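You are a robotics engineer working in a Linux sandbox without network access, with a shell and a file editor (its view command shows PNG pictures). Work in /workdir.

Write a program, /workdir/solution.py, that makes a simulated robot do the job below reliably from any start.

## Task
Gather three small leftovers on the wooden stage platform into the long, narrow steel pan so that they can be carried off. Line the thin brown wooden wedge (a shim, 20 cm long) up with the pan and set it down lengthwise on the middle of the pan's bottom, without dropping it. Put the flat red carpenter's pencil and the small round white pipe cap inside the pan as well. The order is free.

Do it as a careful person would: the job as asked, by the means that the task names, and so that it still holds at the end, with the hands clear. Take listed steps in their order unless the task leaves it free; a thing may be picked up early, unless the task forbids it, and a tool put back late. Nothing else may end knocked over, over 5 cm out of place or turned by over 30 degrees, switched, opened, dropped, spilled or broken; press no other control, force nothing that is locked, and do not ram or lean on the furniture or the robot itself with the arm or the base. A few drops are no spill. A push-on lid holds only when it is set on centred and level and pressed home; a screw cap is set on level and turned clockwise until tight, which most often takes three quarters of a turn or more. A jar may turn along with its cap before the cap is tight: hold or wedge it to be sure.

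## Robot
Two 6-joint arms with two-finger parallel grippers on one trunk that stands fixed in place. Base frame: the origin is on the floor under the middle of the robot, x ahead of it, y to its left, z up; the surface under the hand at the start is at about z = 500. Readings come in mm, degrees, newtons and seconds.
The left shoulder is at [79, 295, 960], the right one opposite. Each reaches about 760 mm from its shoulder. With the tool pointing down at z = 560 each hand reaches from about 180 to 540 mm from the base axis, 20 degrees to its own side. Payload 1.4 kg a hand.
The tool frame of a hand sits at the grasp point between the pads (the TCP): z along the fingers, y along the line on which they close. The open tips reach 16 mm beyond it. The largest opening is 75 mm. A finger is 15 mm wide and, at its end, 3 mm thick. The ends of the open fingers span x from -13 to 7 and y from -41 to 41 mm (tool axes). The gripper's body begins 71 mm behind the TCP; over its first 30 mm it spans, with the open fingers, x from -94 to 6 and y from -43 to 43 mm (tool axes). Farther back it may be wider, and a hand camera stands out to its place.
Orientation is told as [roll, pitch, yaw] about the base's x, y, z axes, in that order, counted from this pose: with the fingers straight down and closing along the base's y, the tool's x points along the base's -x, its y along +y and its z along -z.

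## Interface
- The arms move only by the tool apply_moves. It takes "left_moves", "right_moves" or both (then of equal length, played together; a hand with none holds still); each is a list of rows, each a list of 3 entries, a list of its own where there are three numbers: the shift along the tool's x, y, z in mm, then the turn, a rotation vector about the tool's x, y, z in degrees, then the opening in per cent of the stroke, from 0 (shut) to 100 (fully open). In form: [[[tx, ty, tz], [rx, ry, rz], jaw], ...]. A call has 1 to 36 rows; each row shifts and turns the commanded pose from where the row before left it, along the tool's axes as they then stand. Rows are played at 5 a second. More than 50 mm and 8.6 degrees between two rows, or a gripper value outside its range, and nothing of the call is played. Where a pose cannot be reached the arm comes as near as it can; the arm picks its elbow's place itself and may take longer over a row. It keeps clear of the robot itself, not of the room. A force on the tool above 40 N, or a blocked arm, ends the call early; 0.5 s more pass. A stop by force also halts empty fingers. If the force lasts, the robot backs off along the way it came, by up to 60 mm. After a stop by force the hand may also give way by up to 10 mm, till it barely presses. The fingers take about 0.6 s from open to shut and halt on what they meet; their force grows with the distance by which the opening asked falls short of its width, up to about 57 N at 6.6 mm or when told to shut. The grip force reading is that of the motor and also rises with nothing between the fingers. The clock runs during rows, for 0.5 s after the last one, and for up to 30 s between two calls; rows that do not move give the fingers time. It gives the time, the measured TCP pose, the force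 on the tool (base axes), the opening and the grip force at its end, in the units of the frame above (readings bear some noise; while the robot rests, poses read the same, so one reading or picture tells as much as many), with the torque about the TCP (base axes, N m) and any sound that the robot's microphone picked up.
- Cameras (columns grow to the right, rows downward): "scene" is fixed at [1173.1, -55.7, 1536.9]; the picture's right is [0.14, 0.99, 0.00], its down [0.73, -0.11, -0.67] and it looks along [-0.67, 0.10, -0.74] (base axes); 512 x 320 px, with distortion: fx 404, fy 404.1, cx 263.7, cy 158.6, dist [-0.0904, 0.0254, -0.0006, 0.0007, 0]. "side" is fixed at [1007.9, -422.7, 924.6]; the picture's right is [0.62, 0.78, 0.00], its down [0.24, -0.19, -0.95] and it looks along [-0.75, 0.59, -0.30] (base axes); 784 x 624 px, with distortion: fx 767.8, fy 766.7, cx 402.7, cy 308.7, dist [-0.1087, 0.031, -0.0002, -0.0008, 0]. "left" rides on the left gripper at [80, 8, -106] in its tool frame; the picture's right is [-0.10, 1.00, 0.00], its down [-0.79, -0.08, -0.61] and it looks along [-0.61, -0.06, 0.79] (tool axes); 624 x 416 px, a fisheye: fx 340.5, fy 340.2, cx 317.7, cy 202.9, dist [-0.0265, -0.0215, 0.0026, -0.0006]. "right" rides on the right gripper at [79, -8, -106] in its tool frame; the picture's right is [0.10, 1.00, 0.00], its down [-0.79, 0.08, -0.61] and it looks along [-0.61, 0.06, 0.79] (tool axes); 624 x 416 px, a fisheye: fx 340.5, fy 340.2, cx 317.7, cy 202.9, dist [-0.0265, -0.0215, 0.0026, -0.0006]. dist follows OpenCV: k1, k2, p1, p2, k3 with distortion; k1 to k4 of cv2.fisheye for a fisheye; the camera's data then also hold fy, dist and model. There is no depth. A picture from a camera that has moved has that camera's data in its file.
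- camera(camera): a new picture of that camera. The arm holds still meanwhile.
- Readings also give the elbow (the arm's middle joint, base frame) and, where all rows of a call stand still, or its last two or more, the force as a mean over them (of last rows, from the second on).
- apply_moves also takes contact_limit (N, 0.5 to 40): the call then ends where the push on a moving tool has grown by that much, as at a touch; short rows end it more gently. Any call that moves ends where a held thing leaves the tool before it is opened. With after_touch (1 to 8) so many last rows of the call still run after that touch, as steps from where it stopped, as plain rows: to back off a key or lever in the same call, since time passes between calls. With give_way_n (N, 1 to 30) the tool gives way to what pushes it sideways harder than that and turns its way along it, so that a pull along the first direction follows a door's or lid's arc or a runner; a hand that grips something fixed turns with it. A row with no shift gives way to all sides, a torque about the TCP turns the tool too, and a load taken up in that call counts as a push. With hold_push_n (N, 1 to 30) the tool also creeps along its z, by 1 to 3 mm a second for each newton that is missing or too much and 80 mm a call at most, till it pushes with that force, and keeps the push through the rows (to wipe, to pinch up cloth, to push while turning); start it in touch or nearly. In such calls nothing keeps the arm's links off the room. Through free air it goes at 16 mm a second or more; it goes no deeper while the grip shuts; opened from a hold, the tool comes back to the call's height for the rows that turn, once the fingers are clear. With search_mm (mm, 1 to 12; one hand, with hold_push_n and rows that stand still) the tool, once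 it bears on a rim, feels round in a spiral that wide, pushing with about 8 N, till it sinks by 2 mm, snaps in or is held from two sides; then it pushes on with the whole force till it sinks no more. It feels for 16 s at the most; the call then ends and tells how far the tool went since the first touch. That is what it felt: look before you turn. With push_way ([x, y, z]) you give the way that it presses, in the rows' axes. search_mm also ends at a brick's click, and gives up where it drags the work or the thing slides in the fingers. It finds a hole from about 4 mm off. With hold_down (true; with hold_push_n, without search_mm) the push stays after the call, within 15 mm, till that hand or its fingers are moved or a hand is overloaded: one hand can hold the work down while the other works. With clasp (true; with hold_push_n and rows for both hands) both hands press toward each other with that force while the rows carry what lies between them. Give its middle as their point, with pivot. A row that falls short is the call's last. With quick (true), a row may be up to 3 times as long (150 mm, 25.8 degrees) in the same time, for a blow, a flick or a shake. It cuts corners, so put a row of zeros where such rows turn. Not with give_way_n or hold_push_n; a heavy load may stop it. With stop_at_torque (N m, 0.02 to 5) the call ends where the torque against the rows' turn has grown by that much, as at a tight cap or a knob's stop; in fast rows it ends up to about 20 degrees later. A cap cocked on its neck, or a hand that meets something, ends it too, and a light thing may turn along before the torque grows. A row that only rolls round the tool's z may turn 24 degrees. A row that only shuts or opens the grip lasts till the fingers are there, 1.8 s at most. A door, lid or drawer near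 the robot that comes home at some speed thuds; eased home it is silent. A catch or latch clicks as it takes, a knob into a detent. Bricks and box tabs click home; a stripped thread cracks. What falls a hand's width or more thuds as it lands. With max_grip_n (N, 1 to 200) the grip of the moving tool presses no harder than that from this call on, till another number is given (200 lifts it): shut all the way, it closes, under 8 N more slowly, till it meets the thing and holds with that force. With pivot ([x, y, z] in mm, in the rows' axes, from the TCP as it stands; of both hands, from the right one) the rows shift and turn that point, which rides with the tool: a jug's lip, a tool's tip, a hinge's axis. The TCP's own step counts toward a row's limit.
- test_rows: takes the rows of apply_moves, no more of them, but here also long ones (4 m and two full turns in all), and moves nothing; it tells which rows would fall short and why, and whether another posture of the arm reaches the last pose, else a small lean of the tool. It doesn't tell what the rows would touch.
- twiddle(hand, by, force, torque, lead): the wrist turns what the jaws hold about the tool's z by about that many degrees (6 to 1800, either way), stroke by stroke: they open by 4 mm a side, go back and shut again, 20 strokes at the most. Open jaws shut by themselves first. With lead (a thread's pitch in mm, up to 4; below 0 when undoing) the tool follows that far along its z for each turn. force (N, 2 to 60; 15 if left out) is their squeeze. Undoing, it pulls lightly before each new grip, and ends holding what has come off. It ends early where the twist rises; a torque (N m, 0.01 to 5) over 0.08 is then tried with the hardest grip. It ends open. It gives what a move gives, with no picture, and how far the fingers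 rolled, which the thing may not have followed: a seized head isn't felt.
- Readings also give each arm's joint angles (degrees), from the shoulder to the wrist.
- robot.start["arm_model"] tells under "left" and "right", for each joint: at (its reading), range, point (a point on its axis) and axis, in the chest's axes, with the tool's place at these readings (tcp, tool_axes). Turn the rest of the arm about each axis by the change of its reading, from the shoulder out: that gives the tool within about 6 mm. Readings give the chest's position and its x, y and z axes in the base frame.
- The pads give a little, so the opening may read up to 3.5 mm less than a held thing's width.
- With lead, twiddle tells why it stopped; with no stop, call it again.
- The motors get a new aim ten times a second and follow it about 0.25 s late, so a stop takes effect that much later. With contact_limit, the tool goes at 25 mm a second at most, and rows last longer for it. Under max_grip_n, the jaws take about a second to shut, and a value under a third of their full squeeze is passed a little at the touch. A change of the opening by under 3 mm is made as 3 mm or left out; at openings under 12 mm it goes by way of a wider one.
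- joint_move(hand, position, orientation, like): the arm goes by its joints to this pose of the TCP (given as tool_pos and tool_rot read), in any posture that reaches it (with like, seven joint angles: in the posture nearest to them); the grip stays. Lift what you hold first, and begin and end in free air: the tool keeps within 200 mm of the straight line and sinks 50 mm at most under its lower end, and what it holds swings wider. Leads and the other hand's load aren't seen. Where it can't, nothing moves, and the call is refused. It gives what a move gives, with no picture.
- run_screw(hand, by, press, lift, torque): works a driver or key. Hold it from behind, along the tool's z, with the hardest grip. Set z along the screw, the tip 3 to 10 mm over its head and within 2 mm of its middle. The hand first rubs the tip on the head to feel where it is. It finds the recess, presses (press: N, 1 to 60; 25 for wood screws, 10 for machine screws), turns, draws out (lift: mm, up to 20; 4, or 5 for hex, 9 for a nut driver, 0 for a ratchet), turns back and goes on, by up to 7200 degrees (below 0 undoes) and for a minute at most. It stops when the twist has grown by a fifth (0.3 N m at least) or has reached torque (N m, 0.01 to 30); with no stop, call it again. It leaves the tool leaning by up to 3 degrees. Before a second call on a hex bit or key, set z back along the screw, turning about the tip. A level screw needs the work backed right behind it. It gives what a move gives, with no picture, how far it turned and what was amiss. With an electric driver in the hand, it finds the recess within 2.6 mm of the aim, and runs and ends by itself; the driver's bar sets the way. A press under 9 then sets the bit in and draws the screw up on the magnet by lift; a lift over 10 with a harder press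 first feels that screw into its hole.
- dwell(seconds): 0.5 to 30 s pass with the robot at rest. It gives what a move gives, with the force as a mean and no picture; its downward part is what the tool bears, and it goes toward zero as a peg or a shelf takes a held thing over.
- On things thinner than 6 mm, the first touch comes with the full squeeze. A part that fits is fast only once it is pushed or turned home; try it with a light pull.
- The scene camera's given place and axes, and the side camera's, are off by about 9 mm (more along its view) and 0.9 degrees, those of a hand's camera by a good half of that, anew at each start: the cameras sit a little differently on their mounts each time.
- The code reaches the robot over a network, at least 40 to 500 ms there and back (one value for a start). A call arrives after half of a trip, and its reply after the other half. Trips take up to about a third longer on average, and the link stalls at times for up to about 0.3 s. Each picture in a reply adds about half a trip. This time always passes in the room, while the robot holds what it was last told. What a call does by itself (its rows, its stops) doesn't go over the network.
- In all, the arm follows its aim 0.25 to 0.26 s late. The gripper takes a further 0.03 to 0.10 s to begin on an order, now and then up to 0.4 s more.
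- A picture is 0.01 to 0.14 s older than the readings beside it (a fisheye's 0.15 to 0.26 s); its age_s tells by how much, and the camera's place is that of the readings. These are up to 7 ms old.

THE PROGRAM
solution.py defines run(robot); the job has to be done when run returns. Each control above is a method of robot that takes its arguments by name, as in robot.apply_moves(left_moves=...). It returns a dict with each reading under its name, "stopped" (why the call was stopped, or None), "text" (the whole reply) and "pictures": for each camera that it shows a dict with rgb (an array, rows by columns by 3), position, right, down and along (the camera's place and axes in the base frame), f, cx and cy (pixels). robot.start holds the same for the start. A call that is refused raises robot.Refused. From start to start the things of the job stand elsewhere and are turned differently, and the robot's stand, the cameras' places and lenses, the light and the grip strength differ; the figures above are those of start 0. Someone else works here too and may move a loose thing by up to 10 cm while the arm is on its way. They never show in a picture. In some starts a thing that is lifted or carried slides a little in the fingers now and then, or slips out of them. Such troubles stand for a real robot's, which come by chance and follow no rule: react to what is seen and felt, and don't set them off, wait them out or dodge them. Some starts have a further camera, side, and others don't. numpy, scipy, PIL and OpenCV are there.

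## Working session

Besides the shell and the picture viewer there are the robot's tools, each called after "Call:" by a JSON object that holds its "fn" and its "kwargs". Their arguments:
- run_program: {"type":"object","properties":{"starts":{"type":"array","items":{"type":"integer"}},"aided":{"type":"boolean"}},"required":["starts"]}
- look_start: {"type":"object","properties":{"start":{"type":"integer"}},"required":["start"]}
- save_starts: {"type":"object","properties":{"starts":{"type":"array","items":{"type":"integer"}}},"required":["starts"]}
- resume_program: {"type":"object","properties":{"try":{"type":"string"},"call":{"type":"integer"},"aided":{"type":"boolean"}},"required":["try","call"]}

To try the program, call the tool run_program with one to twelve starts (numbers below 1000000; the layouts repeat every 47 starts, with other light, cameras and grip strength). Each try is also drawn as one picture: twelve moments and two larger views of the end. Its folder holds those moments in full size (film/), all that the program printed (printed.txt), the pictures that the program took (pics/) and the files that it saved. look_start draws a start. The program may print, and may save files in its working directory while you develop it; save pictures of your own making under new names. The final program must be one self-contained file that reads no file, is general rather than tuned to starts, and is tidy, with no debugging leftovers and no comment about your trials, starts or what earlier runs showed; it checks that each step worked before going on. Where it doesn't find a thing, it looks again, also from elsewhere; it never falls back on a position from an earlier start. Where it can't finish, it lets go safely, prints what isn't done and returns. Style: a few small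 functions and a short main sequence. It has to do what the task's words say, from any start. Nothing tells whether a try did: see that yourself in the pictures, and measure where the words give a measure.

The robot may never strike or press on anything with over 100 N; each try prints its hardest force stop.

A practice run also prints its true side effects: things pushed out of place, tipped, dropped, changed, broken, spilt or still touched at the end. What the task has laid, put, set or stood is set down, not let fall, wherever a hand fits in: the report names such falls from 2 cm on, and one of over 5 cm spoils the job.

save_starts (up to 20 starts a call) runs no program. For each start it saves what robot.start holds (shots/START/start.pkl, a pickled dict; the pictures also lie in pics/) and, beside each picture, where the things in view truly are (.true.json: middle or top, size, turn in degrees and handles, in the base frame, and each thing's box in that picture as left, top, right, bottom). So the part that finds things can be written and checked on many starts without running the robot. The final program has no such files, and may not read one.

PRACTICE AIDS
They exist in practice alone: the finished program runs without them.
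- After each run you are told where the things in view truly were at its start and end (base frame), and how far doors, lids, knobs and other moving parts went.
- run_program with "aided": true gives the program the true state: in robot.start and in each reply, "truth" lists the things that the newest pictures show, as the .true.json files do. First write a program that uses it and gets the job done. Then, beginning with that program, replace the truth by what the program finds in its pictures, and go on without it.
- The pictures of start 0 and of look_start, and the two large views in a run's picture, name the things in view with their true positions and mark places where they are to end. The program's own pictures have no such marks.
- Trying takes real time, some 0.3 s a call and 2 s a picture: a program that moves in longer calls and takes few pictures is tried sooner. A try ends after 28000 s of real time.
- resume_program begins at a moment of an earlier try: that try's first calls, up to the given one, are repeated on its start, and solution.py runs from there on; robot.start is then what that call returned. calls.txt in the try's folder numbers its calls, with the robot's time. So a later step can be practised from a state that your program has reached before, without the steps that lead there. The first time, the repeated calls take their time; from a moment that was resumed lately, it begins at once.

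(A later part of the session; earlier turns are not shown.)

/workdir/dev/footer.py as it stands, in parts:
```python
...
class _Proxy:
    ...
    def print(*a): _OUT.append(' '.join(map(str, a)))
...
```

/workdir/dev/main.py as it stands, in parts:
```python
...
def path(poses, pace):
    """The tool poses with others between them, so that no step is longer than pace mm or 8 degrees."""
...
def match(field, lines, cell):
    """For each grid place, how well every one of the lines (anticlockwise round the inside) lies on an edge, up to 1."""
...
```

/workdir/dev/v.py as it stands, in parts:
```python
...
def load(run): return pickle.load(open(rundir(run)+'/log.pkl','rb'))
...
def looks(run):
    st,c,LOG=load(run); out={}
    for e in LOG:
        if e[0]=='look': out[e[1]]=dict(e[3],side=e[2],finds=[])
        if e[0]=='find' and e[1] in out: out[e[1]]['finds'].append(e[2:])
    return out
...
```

```bash
cd /workdir; cat > dev/s1.py <<'E'
import sys; sys.path[:0]=['dev']
from v import *
np.set_printoptions(precision=0,suppress=True,linewidth=250)
for r in sys.argv[1:]:
    st,c,LOG=load(r); K=looks(r); print(r,c)
    for side in('left','right'):
        print('  ',side[0],' '.join(f"{n}:{(L['state'][6:]-c)[0]:.0f},{(L['state'][6:]-c)[1]:.0f}|{abs(L['state'][:6]).max():.0f}" for n,L in K.items() if L['side']==side)[:230])
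E
python3 dev/s1.py 1 2 3 4 5 6 7 8 9 10 11 12
```

```text
1 [ 352. -270.  500.]
   l 2:2,-10|1 7:2,-7|1 9:4,-9|1 23:5,-8|1 28:6,-6|1 30:6,-6|1 37:8,-6|1 39:8,-4|1 49:8,-4|2 73:8,-3|2 78:8,-3|2 80:8,-3|2 87:8,-3|2 89:8,-4|2 101:9,-4|2 122:9,-4|2 127:8,-4|1 129:8,-3|2 138:9,-3|2 140:9,-3|2 151:9,-3|2
   r 4:-7,0|2 25:-8,-0|2 51:-8,-0|3 54:-9,2|3 56:-12,1|3 75:-12,1|3 103:-12,1|3 106:-12,0|2 108:-12,0|2 124:-12,-0|3 153:-12,-0|3
2 [ 302. -220.  500.]
   l 2:-4,-18|3 7:-19,-37|3 9:-19,-38|3 16:-18,-35|4 18:-16,-35|4 28:-14,-35|3 33:-14,-34|3 35:-14,-33|4 42:-14,-33|3 44:-13,-33|3 53:-12,-32|3 58:-11,-32|3 60:-11,-32|3 67:-11,-31|3 69:-11,-30|3 78:-10,-30|3 83:-10,-30|3 85:-10,-29|3 
   r 4:-2,6|3 30:-2,6|3 55:-2,5|3 80:-2,5|3 106:-2,5|3 128:-2,5|3 155:-2,5|3 158:-6,6|3 160:-8,6|3 176:-8,4|3 201:-8,4|3
3 [ 252. -270.  500.]
   l 2:-4,-7|0 7:-1,-3|1 9:-1,-3|1 16:-1,-4|1 18:-2,-3|1 27:-1,-2|1 47:-1,-2|1 52:-1,-2|2 54:-1,-2|2 61:-1,-3|2 63:-2,-3|2 66:-2,-2|3 68:-2,-2|2 78:-2,-2|2 83:-3,-2|2 85:-3,-2|2 92:-3,-2|2 94:-2,-2|2 97:-2,-2|2 99:-2,-2|2 111:-2,-2|2 1
   r 4:1,-1|1 29:1,-1|1 32:0,-1|1 34:-1,-2|1 49:-1,-1|1 80:-1,-1|1 113:-1,-1|1 146:-1,-1|1 149:-2,-1|1 151:-2,-2|1 167:-2,-1|1 214:-2,-1|1 259:-2,-1|1 303:-2,-1|1
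4 [ 352. -220.  500.]
   l 2:-3,4|2 7:-2,3|2 9:-3,3|2 16:-3,1|2 18:-2,2|2 29:-2,1|2 34:-2,1|2 36:-2,1|2 46:-1,2|2 48:-1,2|2 59:-1,2|2 64:-1,2|2 66:-1,2|2 74:-1,2|2 76:-1,3|2 89:-1,2|2 94:-1,2|2 96:-1,2|2 103:-1,3|2 105:-1,3|2 118:-1,2|2 123:-1,2|2 125:-1,2|
   r 4:-14,8|2 31:-14,8|2 61:-14,8|1 91:-14,8|2 120:-14,8|2 148:-14,8|2 152:-15,8|2 156:-15,8|2 160:-15,8|2 164:-15,8|2 168:-15,8|2 172:-15,8|2 176:-15,8|2
5 [ 252. -170.  500.]
   l 2:18,-10|3 7:24,-7|5 9:24,-7|5 17:24,-6|5 19:24,-6|5 30:23,-5|5 35:22,-6|5 37:22,-6|5 54:23,-5|5 59:23,-5|5 61:23,-5|4 70:23,-5|4 72:24,-5|4 81:24,-5|4 101:23,-4|4 106:23,-5|4 108:23,-5|4 116:23,-5|4 118:23,-5|4 127:23,-4|4
   r 4:-5,-3|1 32:-5,-3|1 56:-5,-3|1 83:-5,-3|1 86:-16,0|3 88:-13,-1|2 103:-12,-2|2 129:-12,-2|2
6 [ 302. -170.  500.]
   l 2:-7,-20|2 7:-16,-18|3 10:-13,-17|3 15:-13,-15|2 17:-13,-15|2 20:-12,-14|2 25:-13,-14|2 27:-13,-13|2 35:-13,-14|2 37:-12,-14|2 46:-12,-13|2 51:-12,-13|2 53:-12,-13|1 59:-12,-13|2 69:-12,-12|2 79:-12,-12|2 89:-12,-12|2 99:-12,-12|2
   r 4:5,11|7 12:7,10|8 22:7,11|8 48:7,12|9 61:7,13|9 64:-1,7|11 66:-1,7|11 71:9,4|8 74:9,4|8 76:9,4|7 81:10,3|7 84:10,3|7 86:11,3|7 91:11,2|7 94:11,2|7 96:11,3|7 101:11,2|7 104:11,3|7 106:11,3|6 122:11,3|6 149:11,3|5
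7 [ 352. -270.  500.]
   l 2:-11,-5|1 7:-13,-5|3 10:-13,-4|3 15:-13,-4|3 17:-13,-4|3 27:-12,-4|4 29:-12,-4|4 32:-12,-4|4 34:-12,-4|3 46:-13,-4|3 51:-13,-4|3 53:-13,-4|3 60:-12,-4|3 62:-12,-4|3 65:-13,-4|3 67:-13,-4|2 79:-12,-5|3 83:-13,-5|2 87:-13,-5|2 91:-
   r 4:6,3|2 12:6,3|2 48:6,4|2 81:6,4|2 85:6,4|2 89:7,4|2 93:7,4|2 97:7,4|2 101:7,4|2 105:7,4|2 109:7,4|2 113:7,4|2 117:7,4|2
8 [ 352. -220.  500.]
   l 2:-1,-8|2 7:-3,-7|3 9:-3,-7|3 16:-1,-6|2 18:-1,-7|2 27:-1,-6|2 37:-1,-6|2 58:-1,-5|2 63:-1,-4|2 65:-1,-4|3 68:-1,-4|2 73:-1,-4|2 75:-1,-4|3 78:-1,-4|2 94:-1,-4|2 107:-1,-4|2 123:-1,-4|2 139:-1,-4|2
   r 4:-5,-4|2 29:-4,-4|2 32:-9,1|2 34:-12,0|2 39:-12,1|2 42:-13,2|2 44:-13,2|2 60:-13,2|2 70:-13,2|2 80:-13,2|2 83:-12,1|3 85:-12,1|3 96:-12,1|3 99:-12,1|3 101:-12,1|3 109:-12,0|3 112:-12,-0|3 114:-12,-0|3 125:-12,-1|3 128:-12,-0|3 13
9 [ 252. -220.  500.]
   l 2:11,7|2 7:9,-1|2 9:10,-1|2 16:10,-2|2 18:10,-2|2 29:8,-2|2 50:7,-3|2 55:8,-2|2 57:8,-2|2 64:8,-2|2 66:7,-3|3 76:7,-3|2 83:7,-3|2 88:7,-3|2 90:7,-4|2 97:7,-4|2 99:7,-4|2 113:7,-4|2
   r 4:-1,7|2 31:-2,6|2 34:-12,0|2 36:-12,-0|2 52:-11,-2|2 78:-11,-2|2 85:-11,-2|2 115:-11,-2|2
10 [ 302. -220.  500.]
   l 2:-7,3|2 7:-12,-2|3 9:-12,-2|3 12:-12,-2|3 17:-13,-2|4 19:-12,-2|4 27:-12,-2|4 32:-12,-2|4 34:-12,-2|4 43:-12,-2|4 48:-12,-1|4 50:-12,-1|4 58:-12,-1|4 63:-12,-1|3 65:-12,-1|3 75:-12,-1|3 77:-12,-1|3 85:-12,-2|3 90:-13,-2|3 92:-12,
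   r 4:-11,6|2 14:-11,7|2 29:-11,7|2 45:-11,7|2 60:-11,7|2 87:-11,7|2 115:-11,7|2
11 [ 352. -220.  500.]
   l 2:-2,0|4 7:-3,0|5 10:-3,1|4 15:-2,1|5 18:-2,1|4 23:-2,2|4 26:-1,2|4 31:-1,3|4 34:-1,3|4 39:-2,2|4 41:-2,2|4 44:-2,2|4 49:-2,2|4 51:-2,2|4 54:-2,2|4 59:-2,2|4 61:-2,2|4 64:-2,2|4 69:-2,2|4 71:-2,2|4 74:-2,2|4 82:-2,3|4 90:-2,3|4 98
   r 4:12,-13|2 12:13,-13|3 20:13,-13|3 28:14,-12|3 36:14,-12|3 46:15,-12|3 56:15,-12|4 66:15,-12|4 76:15,-12|4 79:16,-14|4 84:15,-14|4 87:16,-15|4 92:17,-15|4 95:17,-15|4 100:18,-15|4 103:18,-15|4 108:18,-15|4
12 [ 302. -220.  500.]
   l 2:6,-1|2 7:3,-2|2 9:2,-2|2 19:4,0|2 21:5,1|2 30:4,1|2 40:3,1|2 50:3,1|2 60:3,1|2 70:3,2|2 75:1,2|2 77:1,1|2 87:2,0|2 89:2,0|2 99:1,0|1
   r 4:15,-4|2 32:15,-3|2 35:13,0|2 37:11,-2|2 42:10,-1|2 45:9,1|2 47:10,1|2 52:10,2|3 55:9,2|2 57:10,2|2 62:9,2|3 65:9,3|2 67:9,3|2 72:9,3|3 101:9,3|3
```

```bash
cd /workdir; python3 dev/v.py 4 0.75 2:2,7,9,28 6:4,7,10,64 11:2,4,7,41 7:2,7,27,32
```

```text
(no output)
```

View /tmp/m.png

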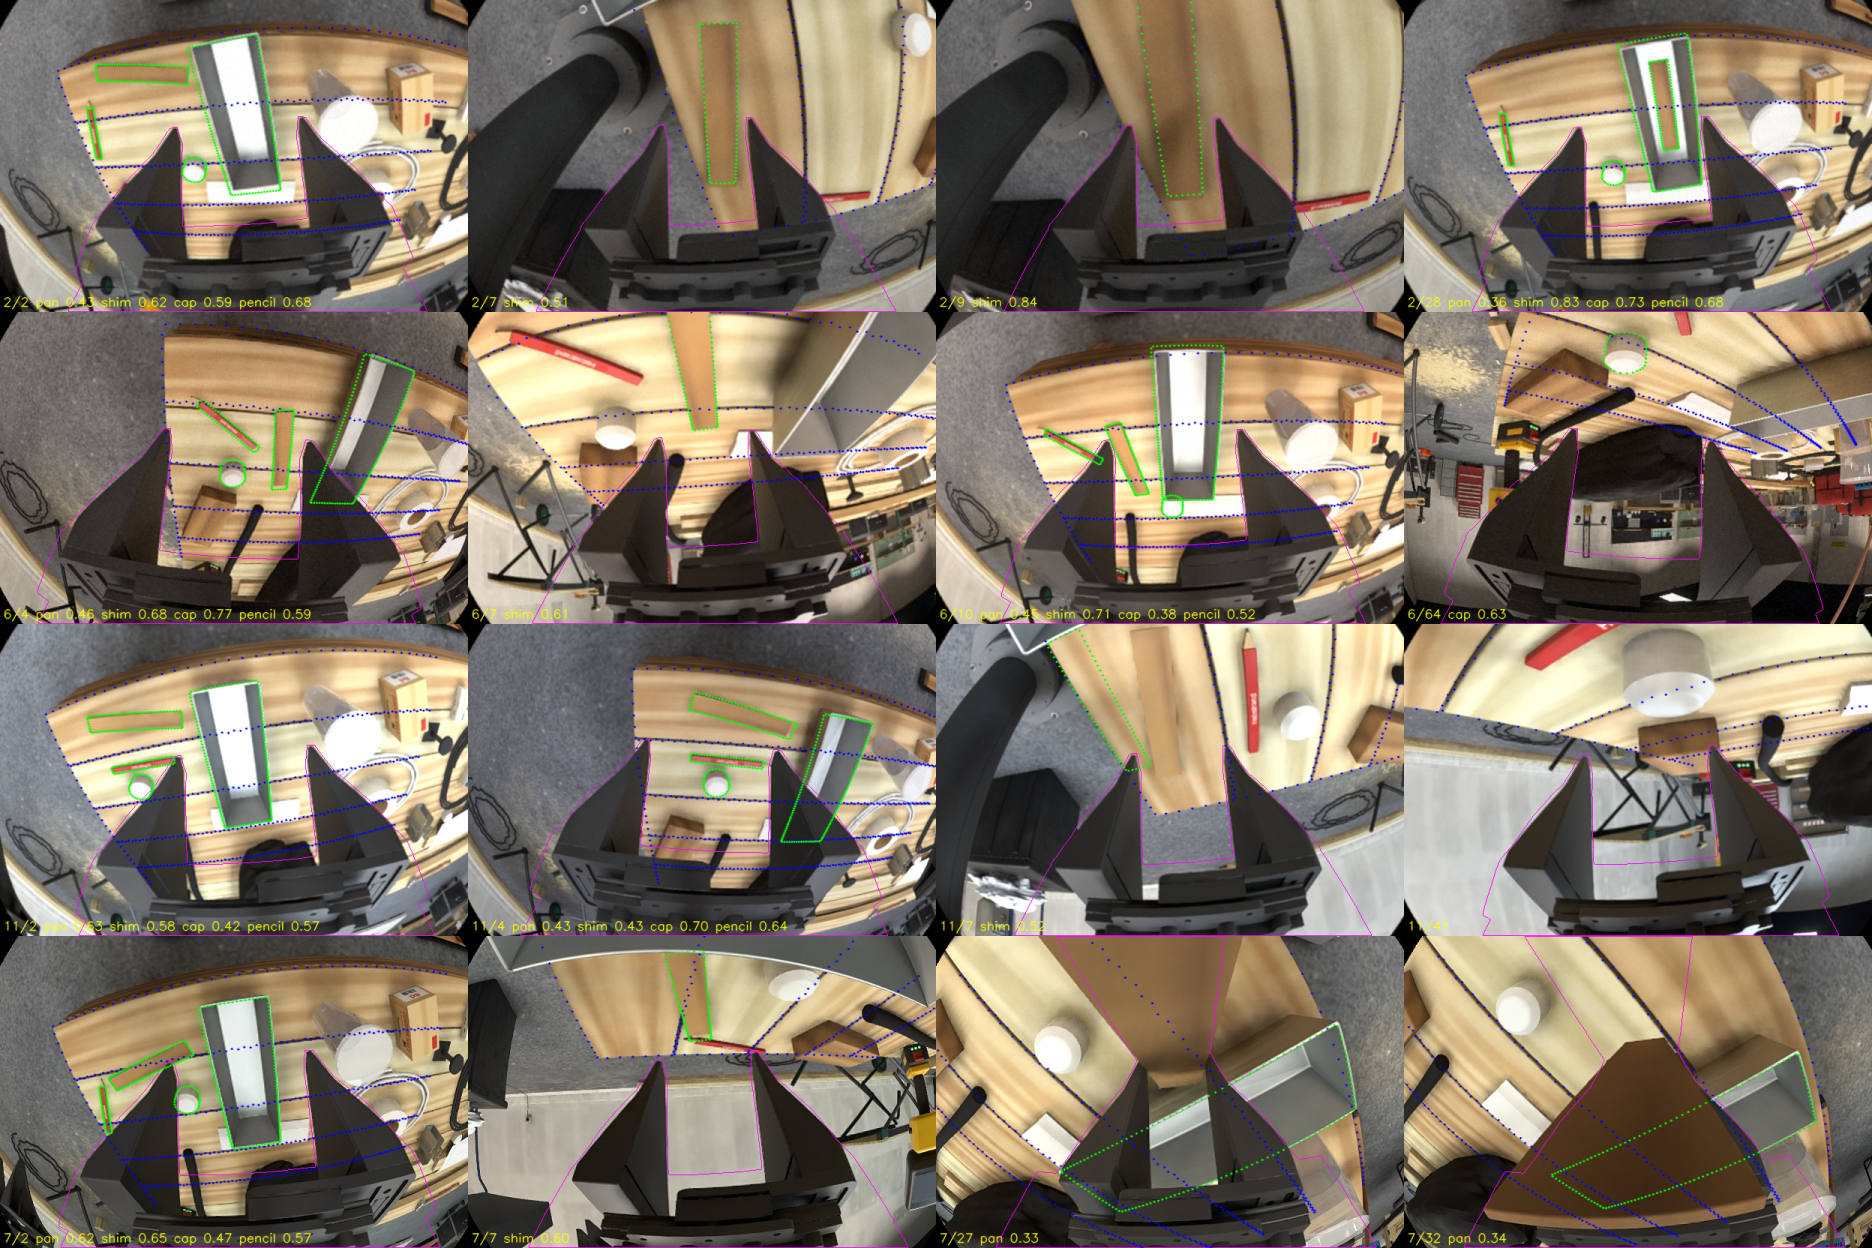

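```bash
cd /workdir; cat > dev/l.sh <<'E'
#!/bin/sh
# l.sh start from to [v] : compact log
d=$(ls -d /workdir/runs/*_start$1 | tail -1); [ -d "$1" ] && d=$1
awk -v a=$2 -v b=$3 -v v="$4" '{ if (match($0,/\[[0-9]+\]/)) n=substr($0,RSTART+1,RLENGTH-2)+0; if (n>=a && n<=b && (v!="" || $2!="to")) print }' $d/out.txt | sed -E 's/ st \[.*//; s/ +/ /g; s/\[ /[/g; s/\. / /g; s/ lag \[[^]]*\]//' | cut -c1-130
E
chmod +x dev/l.sh; dev/l.sh 7 0 47; echo; dev/l.sh 6 0 24
```

```text
[2] look left at [-5.1 401 332 2.5 2.1 -2.9]
[4] look right at [-11.6 121.3 341.2 2.2 0.4 -0.2]
 [2] find pan [180.3 397 0 ] y0 sc 0.62 sh 0.59 err [-1.8 3 ] 0.1 tz 39
 [4] find pan [179.6 400.1 0 ] y0 sc 0.48 sh 0.61 err [-1.1 -0.1] 0.4 tz 39
 [2] find shim [147.7 200.5 0 ] y104 sc 0.65 sh 0.99 err [1.5 -0.1] 0.4 tz 4
 [4] find shim [147.6 202.8 0 ] y105 sc 0.74 sh 1.00 err [-0.8 0.3] 0.7 tz 4
 [2] find cap [235.4 266.1 0 ] y-0 sc 0.47 sh 0.82 err [-0.9 0.9] 0.0 tz 18
 [4] find cap [236 266.7 0 ] y0 sc 0.45 sh 0.78 err [-1.5 0.3] 0.0 tz 18
 [2] find pencil [243.8 45.3 0 ] y159 sc 0.57 sh 0.98 err [-11.3 0.7] -0.0 tz 4
 [4] find pencil [241.4 48.2 0 ] y159 sc 0.68 sh 1.00 err [-8 -1.2] 0.1 tz 4
PLAN shim left tool [146.3 207.8 15.2 0 -40 -75.3] grip [-5.1 0 15.2] via None
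[7] look left at [127.8 321.7 134.4 2.2 -40.1 -75.6]
 [7] find shim [154.3 174.7 0 ] y104 sc 0.60 sh 0.88 err [28.1 0 ] 0.2 tz 4
pick: the shim has been moved
[10] look left at [-16.7 406.5 336.2 -0.3 1.8 -2 ]
[12] look right at [-15.9 131.2 334.3 0.8 0.7 0.2]
 [10] find pan [180.4 404.9 0 ] y-1 sc 0.62 sh 0.76 err [-1.9 -4.9] -0.7 tz 39
 [12] find pan [179.3 401 0 ] y1 sc 0.46 sh 0.62 err [-0.8 -1 ] 0.5 tz 39
 [10] find shim [147.4 205.1 0 ] y104 sc 0.59 sh 0.99 err [-3 0.7] 0.3 tz 4
 [12] find shim [147.7 202.8 0 ] y105 sc 0.73 sh 1.00 err [-0.8 0.4] 0.7 tz 4
 [10] find cap [235.7 270.2 0 ] y0 sc 0.68 sh 0.91 err [-1.3 -3.1] 0.0 tz 18
 [12] find cap [235.8 268.4 0 ] y0 sc 0.47 sh 0.88 err [-1.4 -1.4] 0.0 tz 18
 [10] find pencil [240.1 48.2 0 ] y159 sc 0.57 sh 0.94 err [-6.8 -0.7] -0.2 tz 4
 [12] find pencil [243.1 47.9 0 ] y159 sc 0.67 sh 1.00 err [-9.7 -1.4] -0.0 tz 4
PLAN shim left tool [146.4 207.8 15.2 0 -40 -75.3] grip [-5.1 0 15.2] via None
[15] look left at [131.4 317.8 133.5 2.8 -39.9 -75.5]
 [15] find shim [149.5 196 0 ] y104 sc 0.60 sh 0.92 err [6.3 0.5] 0.3 tz 4
[17] look left at [160.7 201.4 66 1.9 -40.6 -77 ]
 [17] follow shim d [0 0.9] -0.1 sh 0.75 err [6.3 1.4] 0.2
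 [24] jaw 0 -> 33.0 23.4N at [153.8 196.7 16 0.1 -40.7 -75.9] F [-3.1, 2.1, 5.4]
[27] look left at [126.8 324.1 128.6 0.2 3.5 57.4]
 [27] find pan [174.6 425 0 ] y-4 sc 0.33 sh 0.98 err [0.5 -11 ] -0.7 tz 39
[29] look left at [164.7 421.1 104.8 1.4 -38.7 -4.1]
set_down: the pan is not where it was
[32] look left at [134.9 353.2 141.4 -1.6 1.3 58.5]
 [32] find pan [194 488.7 0 ] y-1 sc 0.34 sh 0.62 err [-0.5 -9.7] -0.9 tz 39
[34] look left at [196.4 472.5 115.8 -1.1 -41.4 -0.9]
set_down: the pan is not where it was
 [43] jaw 44.0 -> 43.9 0.3N at [157 189.6 20.3 0.9 -40.7 -76.3] F [-4.4, 4.1, 7.3]
[46] look left at [-20.2 401.8 332.3 -0.1 1.7 -1.6]
 [46] find pan [209.3 528.8 0 ] y22 sc 0.42 sh 0.60 err [-4.6 -6.5] 0.2 tz 39
 [46] find shim [148.4 203.9 0 ] y104 sc 0.62 sh 0.94 err [-2.8 0.6] 0.3 tz 4
 [46] find cap [235.5 270.1 0 ] y0 sc 0.69 sh 0.91 err [-1.1 -3.1] 0.0 tz 18
 [46] find pencil [239.8 48.3 0 ] y159 sc 0.56 sh 0.94 err [-6.5 -0.7] -0.2 tz 4

[2] look left at [2.9 404 325.1 -1.9 1.5 -2.8]
[4] look right at [14.9 119 308.3 1 -2.6 -0.2]
 [2] find pan [136 379.3 0 ] y-3 sc 0.43 sh 0.54 err [8.6 -5.4] -1.5 tz 39
 [4] find pan [147.1 348.1 0 ] y-0 sc 0.46 sh 0.66 err [20.9 -36.2] 1.5 tz 39
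 [2] find shim [232.2 243.6 0 ] y7 sc 0.65 sh 0.98 err [-1 4.6] -1.9 tz 4
 [4] find shim [241.2 233.5 0 ] y8 sc 0.68 sh 0.86 err [-8.3 16 ] -0.6 tz 4
 [2] find cap [157.4 287 0 ] y0 sc 0.37 sh 0.41 err [101.8 -165.8] 0.0 tz 18
 [4] find cap [291.8 137.5 0 ] y-0 sc 0.77 sh 0.76 err [1.5 8.4] 0.0 tz 18
 [2] find pencil [175.9 126.3 0 ] y51 sc 0.55 sh 1.00 err [-8.2 1.8] -0.7 tz 4
 [4] find pencil [186.3 122.6 0 ] y51 sc 0.59 sh 0.93 err [-11.6 12.2] -1.2 tz 4
PLAN shim left tool [237.2 232.9 16.1 0 -30 8.4] grip [-4 0 16.1] via None
[7] look left at [150.7 246.8 132.2 3 -28.6 6.6]
 [7] find shim [225.4 254 0 ] y7 sc 0.61 sh 1.00 err [4.1 -6.7] -1.7 tz 4
pick: the shim has been moved
[10] look left at [-25.3 384.5 333.9 -1.6 -0.7 0.8]
[12] look right at [-7 149.9 335.6 2.3 -1.6 -0.1]
 [10] find pan [122.2 388.2 0 ] y-3 sc 0.45 sh 0.66 err [-5.4 3 ] -0.9 tz 39
 [12] find pan [151.4 344 0 ] y-1 sc 0.40 sh 0.57 err [25.3 -40.1] 1.3 tz 39
 [10] find shim [230.3 251.5 0 ] y8 sc 0.71 sh 0.97 err [-0.3 -3.5] -0.8 tz 4
 [12] find shim [244.3 229.5 0 ] y9 sc 0.67 sh 0.85 err [-10.7 20.5] -0.5 tz 4
 [10] find cap [365.1 337.7 0 ] y0 sc 0.38 sh 0.53 err [-111.9 -172.2] 0.0 tz 18
 [12] find cap [293 134.5 0 ] y0 sc 0.77 sh 0.71 err [0.9 11.6] 0.0 tz 18
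 [10] find pencil [176.6 131 0 ] y51 sc 0.52 sh 1.00 err [-12.2 -0.6] -0.5 tz 4
 [12] find pencil [187.1 118.6 0 ] y51 sc 0.54 sh 0.88 err [-9 15.4] -1.2 tz 4
PLAN shim left tool [226.9 251.1 16.3 0 -25 8.2] grip [-3.4 0 16.3] via None
[15] look left at [148.8 253.7 132.2 1.7 -24.6 7.2]
 [15] find shim [227.3 255.3 0 ] y8 sc 0.63 sh 0.94 err [2 -7.7] -1.2 tz 4
[17] look left at [228.2 253.1 64.1 0.2 -25.6 7.6]
pick: the shim is not where it was
[20] look left at [-24.6 385.1 331.4 -1.5 -0.5 0.7]
[22] look right at [-5.2 153.8 341.7 2.4 -2.2 0.3]
 [20] find pan [123.6 394.2 0 ] y-3 sc 0.45 sh 0.51 err [-4.2 9.1] -0.7 tz 39
 [22] find pan [151 342.1 0 ] y-1 sc 0.42 sh 0.59 err [25 -42.1] 1.5 tz 39
 [20] find shim [143 282.5 0 ] y7 sc 0.73 sh 0.93 err [1.7 -5.7] -1.1 tz 4
 [22] find shim [147.4 255.3 0 ] y8 sc 0.54 sh 0.82 err [1.1 21.7] 0.1 tz 4
 [20] find cap [158.1 254.6 0 ] y-0 sc 0.38 sh 0.43 err [107.9 -134 ] 0.0 tz 18
 [22] find cap [292.5 134.5 0 ] y0 sc 0.77 sh 0.76 err [1.4 11.5] 0.0 tz 18
 [20] find pencil [176.6 131.3 0 ] y51 sc 0.53 sh 1.00 err [-12.5 -0.8] -0.6 tz 4
 [22] find pencil [190.5 122.1 0 ] y51 sc 0.51 sh 0.89 err [-13.8 15.8] -1.1 tz 4
PLAN shim left tool [142.3 282.4 16.1 -0 -5 6.9] grip [-0.7 0 16.1] via None
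```

```bash
cd /workdir; python3 dev/v.py 2 1.3 6:4,12 5:2,7
```

```text
(no output)
```

View /tmp/m.png

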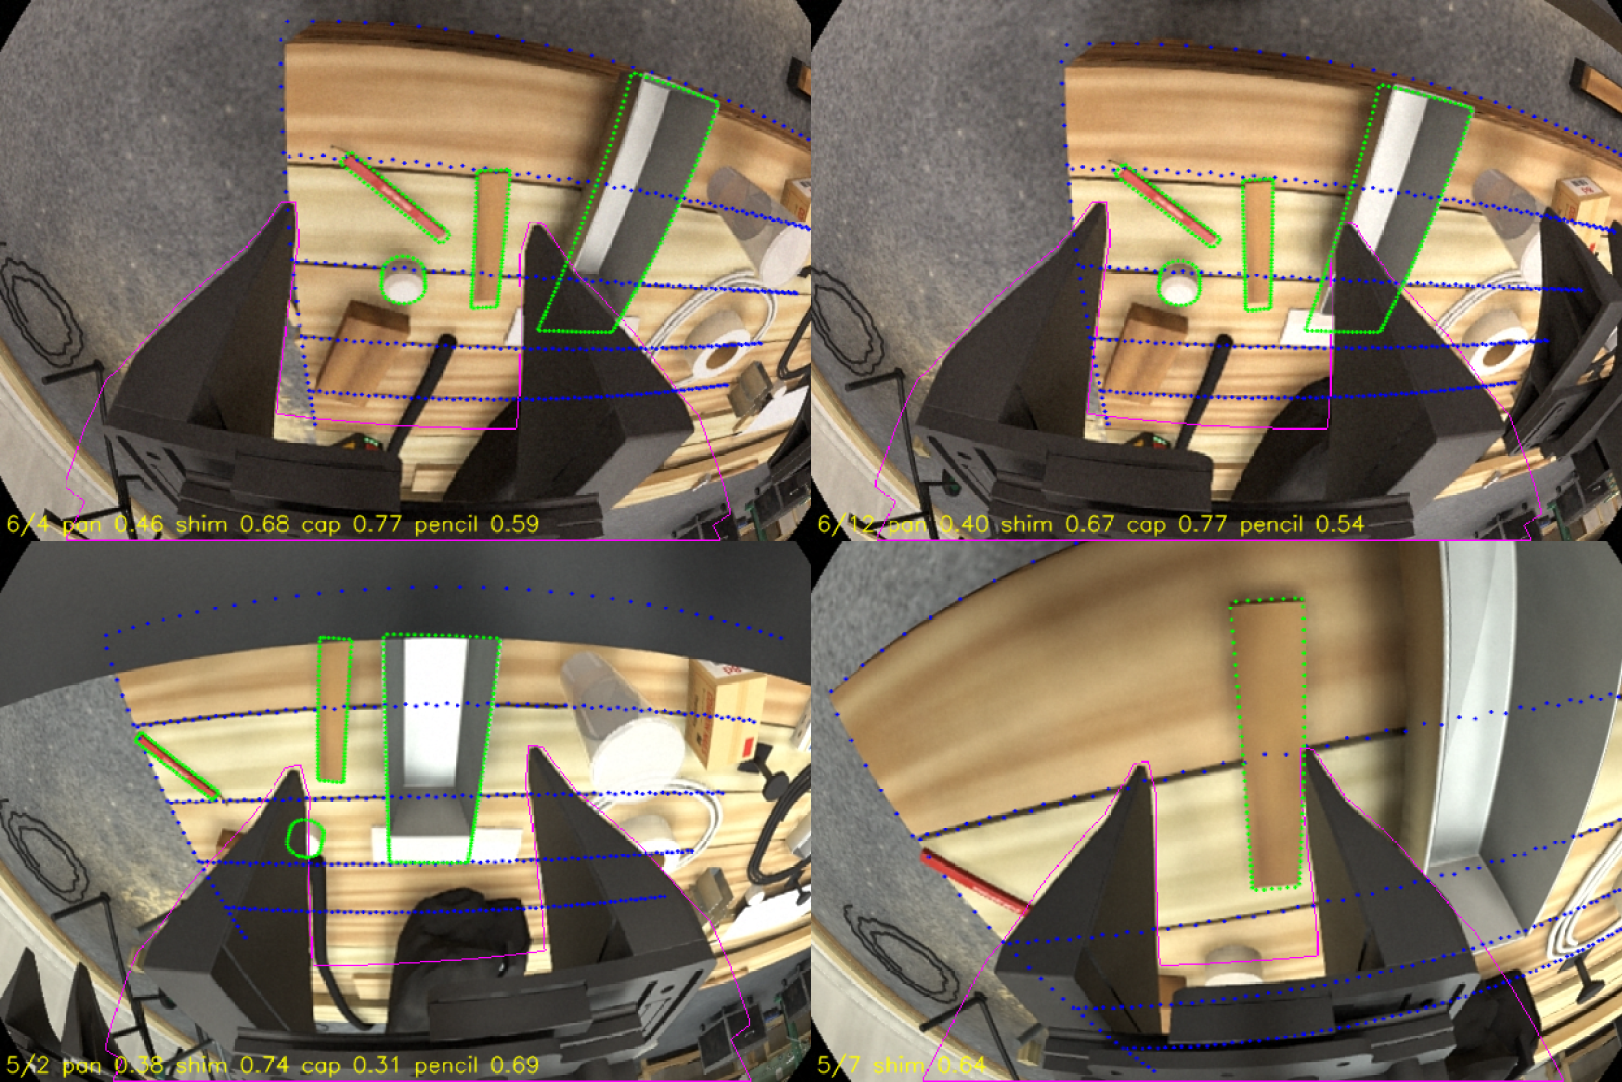

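View /workdir/runs/010_start4/film.png

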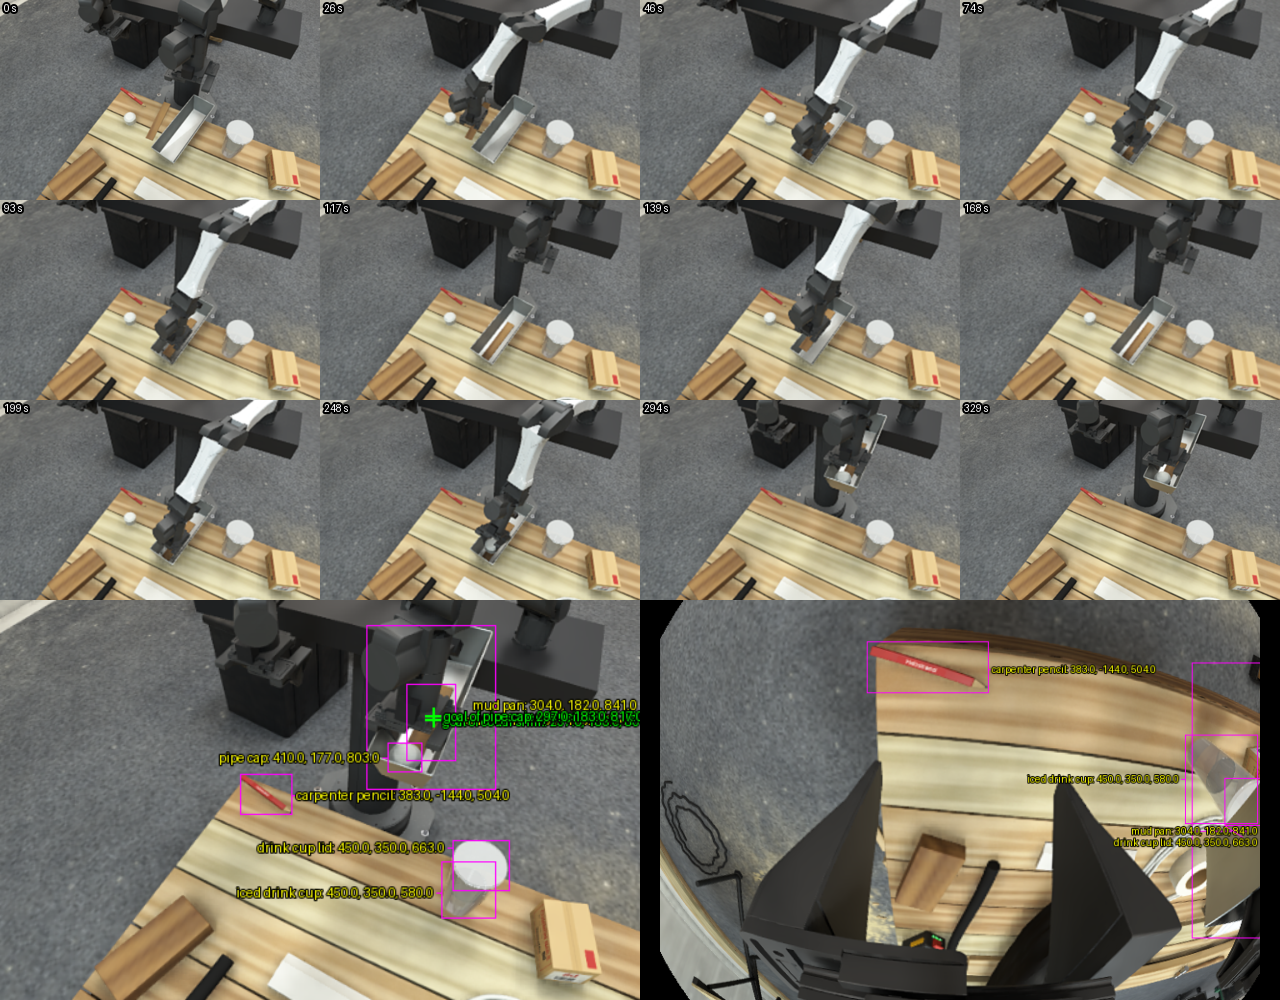

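```bash
cd /workdir; dev/l.sh 4 60 150 | grep -v "look right\|find cap\|find pencil" | cut -c1-100; echo; dev/l.sh 12 5 32 v | grep -v "find cap\|find pencil"| cut -c1-120
```

```text
 [61] find pan [117 362.3 0 ] y-9 sc 0.37 sh 0.63 err [5.5 -10.9] 1.5 tz 39
 [61] find shim [361.2 66.3 0 ] y78 sc 0.40 sh 0.61 err [-260.7 259.4] 87.8 tz 8
PLAN shim left tool [149.9 368.8 20.3 0 -10 -10.2] grip [-1.4 0 16.3] via None
[64] look left at [90.5 370.8 137.5 -0.5 -10.2 -9.2]
 [64] find shim [146 369.1 4 ] y170 sc 0.70 sh 1.00 err [3.9 -1.5] -0.1 tz 8
[66] look left at [144.3 364.2 66.7 -0.1 -10 -9.9]
 [66] follow shim d [-0 1.5] 0.4 sh 1.00 err [3.9 -2.9] 0.3
 [71] jaw 0 -> 33.0 21.0N at [154.1 370.3 23 0.4 -10.6 -9.6] F [-0.4, 0.3, 6.6]
[74] look left at [59.6 322.4 122.3 1.1 -0.3 59.4]
 [74] find pan [146 371.2 0 ] y-10 sc 0.29 sh 0.61 err [32.5 2.8] 0.4 tz 39
[76] look left at [155.9 366.2 121.1 0.2 -10.1 -9 ]
 [76] follow pan d [0 1.6] -0.8 sh 0.95 err [32.5 4.5] -0.4
 [86] jaw 44.0 -> 43.8 0.1N at [155.9 369 23.5 0 -9.2 -10.2] F [2.8, -0.8, 4.0]
[89] look left at [-10.6 413.9 333.1 0.7 -0.2 -0.8]
 [89] find pan [115.9 376.4 0 ] y-10 sc 0.41 sh 0.81 err [1 2.6] -0.4 tz 39
 [91] find pan [117.4 362.7 0 ] y-9 sc 0.36 sh 0.63 err [4.9 -10.6] 1.5 tz 39
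 [89] find shim [152 369.3 0 ] y170 sc 0.85 sh 1.00 err [-1.3 -1.5] -0.3 tz 8
 [91] find shim [361.3 66.4 0 ] y78 sc 0.40 sh 0.64 err [-259.9 260.4] 88.0 tz 8
PLAN shim left tool [150.6 369.5 20.3 0 -10 -10.3] grip [-1.4 0 16.3] via None
[94] look left at [89.9 369 134.3 -0.4 -10.2 -9.1]
 [94] find shim [151.3 368.9 4 ] y170 sc 0.74 sh 1.00 err [-0.6 -1 ] -0.2 tz 8
[96] look left at [151.4 363.9 65.8 0.2 -10.2 -10.1]
 [96] follow shim d [-0 2.] 0.4 sh 0.90 err [-0.6 -3.1] 0.2
 [100] jaw 0 -> 33.0 26.7N at [157.5 369.4 21.8 -0 -10.8 -9.8] F [-4.8, 1.5, 6.6]
[103] look left at [60.8 322.8 123.1 1.2 -0.3 59.4]
 [103] find pan [150.3 371.1 0 ] y-10 sc 0.29 sh 0.60 err [35.8 3.4] 0.5 tz 39
[105] look left at [156.3 366.9 120.9 0.2 -10.2 -8.9]
 [105] follow pan d [0 1.3] -0.6 sh 0.95 err [35.8 4.7] -0.1
 [115] jaw 44.0 -> 43.8 0.0N at [158.9 370 23.8 -0.2 -9.2 -9.9] F [-5.4, 2.4, 7.6]
[118] look left at [-4.8 412 334.1 0.7 -0.2 -0.4]
 [118] find pan [116.2 376.3 0 ] y-10 sc 0.47 sh 0.84 err [1.3 2.6] -0.4 tz 39
 [120] find pan [117.3 363 0 ] y-8 sc 0.37 sh 0.63 err [4.6 -10.4] 1.6 tz 39
 [118] find shim [150.7 370.3 0 ] y170 sc 0.85 sh 1.00 err [-1 -1.5] 0.0 tz 8
 [120] find shim [300.3 515.1 0 ] y90 sc 0.41 sh 0.78 err [-123.1 -170.1] -80.3 tz 8
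PLAN cap left tool [143.3 136.9 28.2 0 -40 -45 ] grip [-5.1 0 28.2] via None
[123] look left at [62.4 209 143.6 -0.8 -40.1 -42.8]
[125] look left at [143.8 133.8 76.9 -0.4 -39.6 -44.2]
 [125] follow cap d [-1.4 0 ] -0.2 sh 0.65 err [0.1 0.4] 0.0
 [129] jaw 0 -> 50.7 21.5N at [145.3 135.7 29.4 0.1 -40.5 -45.3] F [-1.0, 1.6, 2.8]
[132] look left at [67.8 317.4 120.6 1 -1 58 ]
 [132] find pan [113.6 379 0 ] y-10 sc 0.30 sh 1.00 err [-1.7 4.8] 0.3 tz 39
[134] look left at [192.7 361.7 129.4 -1.4 -39.4 -7.6]
 [134] follow pan d [0 0.4] 0.0 sh 0.97 err [-1.7 5.2] 0.4
 [143] jaw 66.0 -> 50.4 0.1N at [203.8 362 45.3 -0.2 -41.1 -9.7] F [-1.0, 0.0, 0.4]
[146] look left at [26.8 405.8 335.7 2 -9.8 -1.9]
 [146] find pan [124.4 486 0 ] y-0 sc 0.19 sh 0.17 err [171.9 81 ] -0.3 tz 341
 [148] find pan [396.7 479 0 ] y-4 sc 0.26 sh 0.24 err [444.2 74 ] -4.2 tz 341
 [146] find shim [4.9 410.8 0 ] y100 sc 0.22 sh 0.19 err [-27.3 -6.3] -79.2 tz 304
 [148] find shim [300.4 508.4 0 ] y90 sc 0.45 sh 0.97 err [-321 -109.1] -89.1 tz 304
[150] look left at [27.1 404.9 338.5 1.9 -8.7 -1.6]
 [150] find pan [125.7 484.4 0 ] y1 sc 0.19 sh 0.20 err [173.2 80.4] 1.2 tz 342
 [150] find shim [10.8 412.1 0 ] y100 sc 0.22 sh 0.29 err [-32.2 -7.7] -78.9 tz 306

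 [5] to [-56.3 -176.1 349.5 0 0 0 ] miss [7.5 -7.6 10.5 -2.3 -1.4 -0.2] F [-4.7, 1.4, 0.4]
 [6] to [72.6 261.6 126.3 0 -10 -0.1] miss [-4.4 -8 4.2 -1.2 -0.3 -0.1] F [-0.8, 0.9, 1.8]
[7] look left at [66.6 255 131.9 -0.9 -10.2 -0 ]
 [7] find shim [138.3 261.3 0 ] y-0 sc 0.78 sh 0.97 err [0.2 -1.3] -0.0 tz 4
 [8] to [136.9 261.3 56.3 0 -10 -0 ] miss [-0.3 -6 4.2 0.1 -0 0 ] F [-4.4, 2.3, 3.8]
[9] look left at [136.5 254.5 60.7 0.3 -10.1 -0.1]
 [9] follow shim d [-0 0.8] 0.3 sh 0.93 err [0.2 -2.1] 0.3
 [10] to [136.9 262.1 44.3 -0 -10 0.3] miss [2.5 -0.1 -0.1 0.1 -0.2 -0 ] F [0.6, -0.6, -0.1]
 [11] to [136.9 262.1 44.3 -0 -10 0.3] miss [0.2 0.1 -2.6 -0 -0.2 -0.1] F [1.7, -1.1, -0.5]
 [12] to [136.9 262.1 44.3 -0 -10 0.3] miss [-1.5 1.5 -2.5 0.1 0.3 -0 ] F [-0.7, 1.1, 0.3]
 [13] to [136.9 262.1 44.3 -0 -10 0.3] miss [-3.8 2 -4.7 0.1 0.3 -0.1] F [2.6, -2.3, -2.9]
 [14] to [136.9 262.1 26.3 -0 -10 0.3] miss [5.3 -4.1 9.4 -0.6 -0.6 0.2] F [-4.2, 2.6, 3.4]
 [15] to [136.9 262.1 10.3 -0 -10 0.3] miss [1.1 -1.4 8.5 0 0.3 0.1] F [-6.9, 4.1, 10.8]
 [16] jaw 0 -> 33.1 22.6N at [138.6 261.1 18.5 0.4 -9.5 0.2] F [-2.5, 1.5, 7.1]
 [17] to [138.6 261.1 126 0.4 -9.5 0.2] miss [-1.8 2.3 -6.8 0.3 0.3 -0.1] F [3.5, -2.3, -2.3]
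 [18] to [101.2 321.1 130 0 0 60 ] miss [-2.3 4.2 -6.4 1.3 -0.6 -0.5] F [-1.0, -0.1, -0.9]
[19] look left at [98.9 322.1 126.5 0.8 -0.1 59.2]
 [19] find pan [150.9 386.9 0 ] y-10 sc 0.32 sh 0.98 err [1.3 -3.8] -0.0 tz 39
 [20] to [151.2 386.9 115.3 0 -10 -10 ] miss [4.5 -4 4.9 -0.1 -0.6 0.5] F [-0.1, -0.2, 2.4]
[21] look left at [155.5 386.9 119.6 0.4 -10.5 -9.5]
 [21] follow pan d [0 1.6] -0.9 sh 0.86 err [1.3 -5.4] -0.9
 [22] to [151.5 388.4 100.3 0 -10 -10.9] miss [-3.3 -0.6 -1 -0.1 0.3 -0.3] F [-1.7, 0.7, 1.7]
 [23] to [151.5 388.4 100.3 0 -10 -10.9] miss [-2.1 -0.1 -1.2 -0.1 0.2 -0.3] F [-3.4, 0.2, 1.1]
 [24] to [151.5 388.4 48.3 0 -10 -10.9] miss [0.5 0.7 -0.6 -0 0.2 0.1] F [-3.4, 1.0, 2.7]
 [25] to [151.5 388.4 30.3 0 -10 -10.9] miss [2.6 -0.7 0.5 -0 0.1 -0 ] F [-2.5, 0.0, 3.7]
 [26] to [151.5 388.4 14.3 0 -10 -10.9] miss [1.6 -1.3 9.1 -0 0.4 -0 ] F [-6.0, 2.2, 9.6]
 [27] jaw 44.0 -> 43.9 0.1N at [153.3 386.5 24.2 -0.2 -9.6 -10.9] F [0.4, -0.6, 0.3]
 [28] to [153.3 386.5 126 -0.2 -9.6 -10.9] miss [-0.7 1.2 -4.4 0 0.1 -0.1] F [3.3, -0.8, -2.0]
 [29] to [-10 400 340 0 0 0.] miss [3.4 8.8 -2.7 0.4 -0.4 -0.3] F [3.4, -1.3, -1.1]
[30] look left at [-4.4 408.2 336.4 0.3 -0.7 -0.2]
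 [31] to [-10 130 340 0 0 0.] miss [-5 8.1 5 2.3 0.3 0.2] F [-0.9, -0.9, 0.3]
[32] look right at [-15.2 137 342.7 2.2 0.4 0 ]
 [30] find pan [149.8 386.3 0 ] y-11 sc 0.41 sh 0.62 err [2.3 -3 ] -0.8 tz 39
 [32] find pan [153.6 380.5 0 ] y-10 sc 0.42 sh 0.66 err [-2.5 2.1] -0.1 tz 39
 [30] find shim [155 384.4 0 ] y169 sc 0.87 sh 1.00 err [-1.2 -1.7] -0.5 tz 8
 [32] find shim [300 520.3 0 ] y90 sc 0.46 sh 0.90 err [-117.6 -162.8] -79.1 tz 8
PLAN cap right tool [245.9 146.5 29.1 0 -30 15 ] grip [-4 0 29.1] via [60 280 0.]
```

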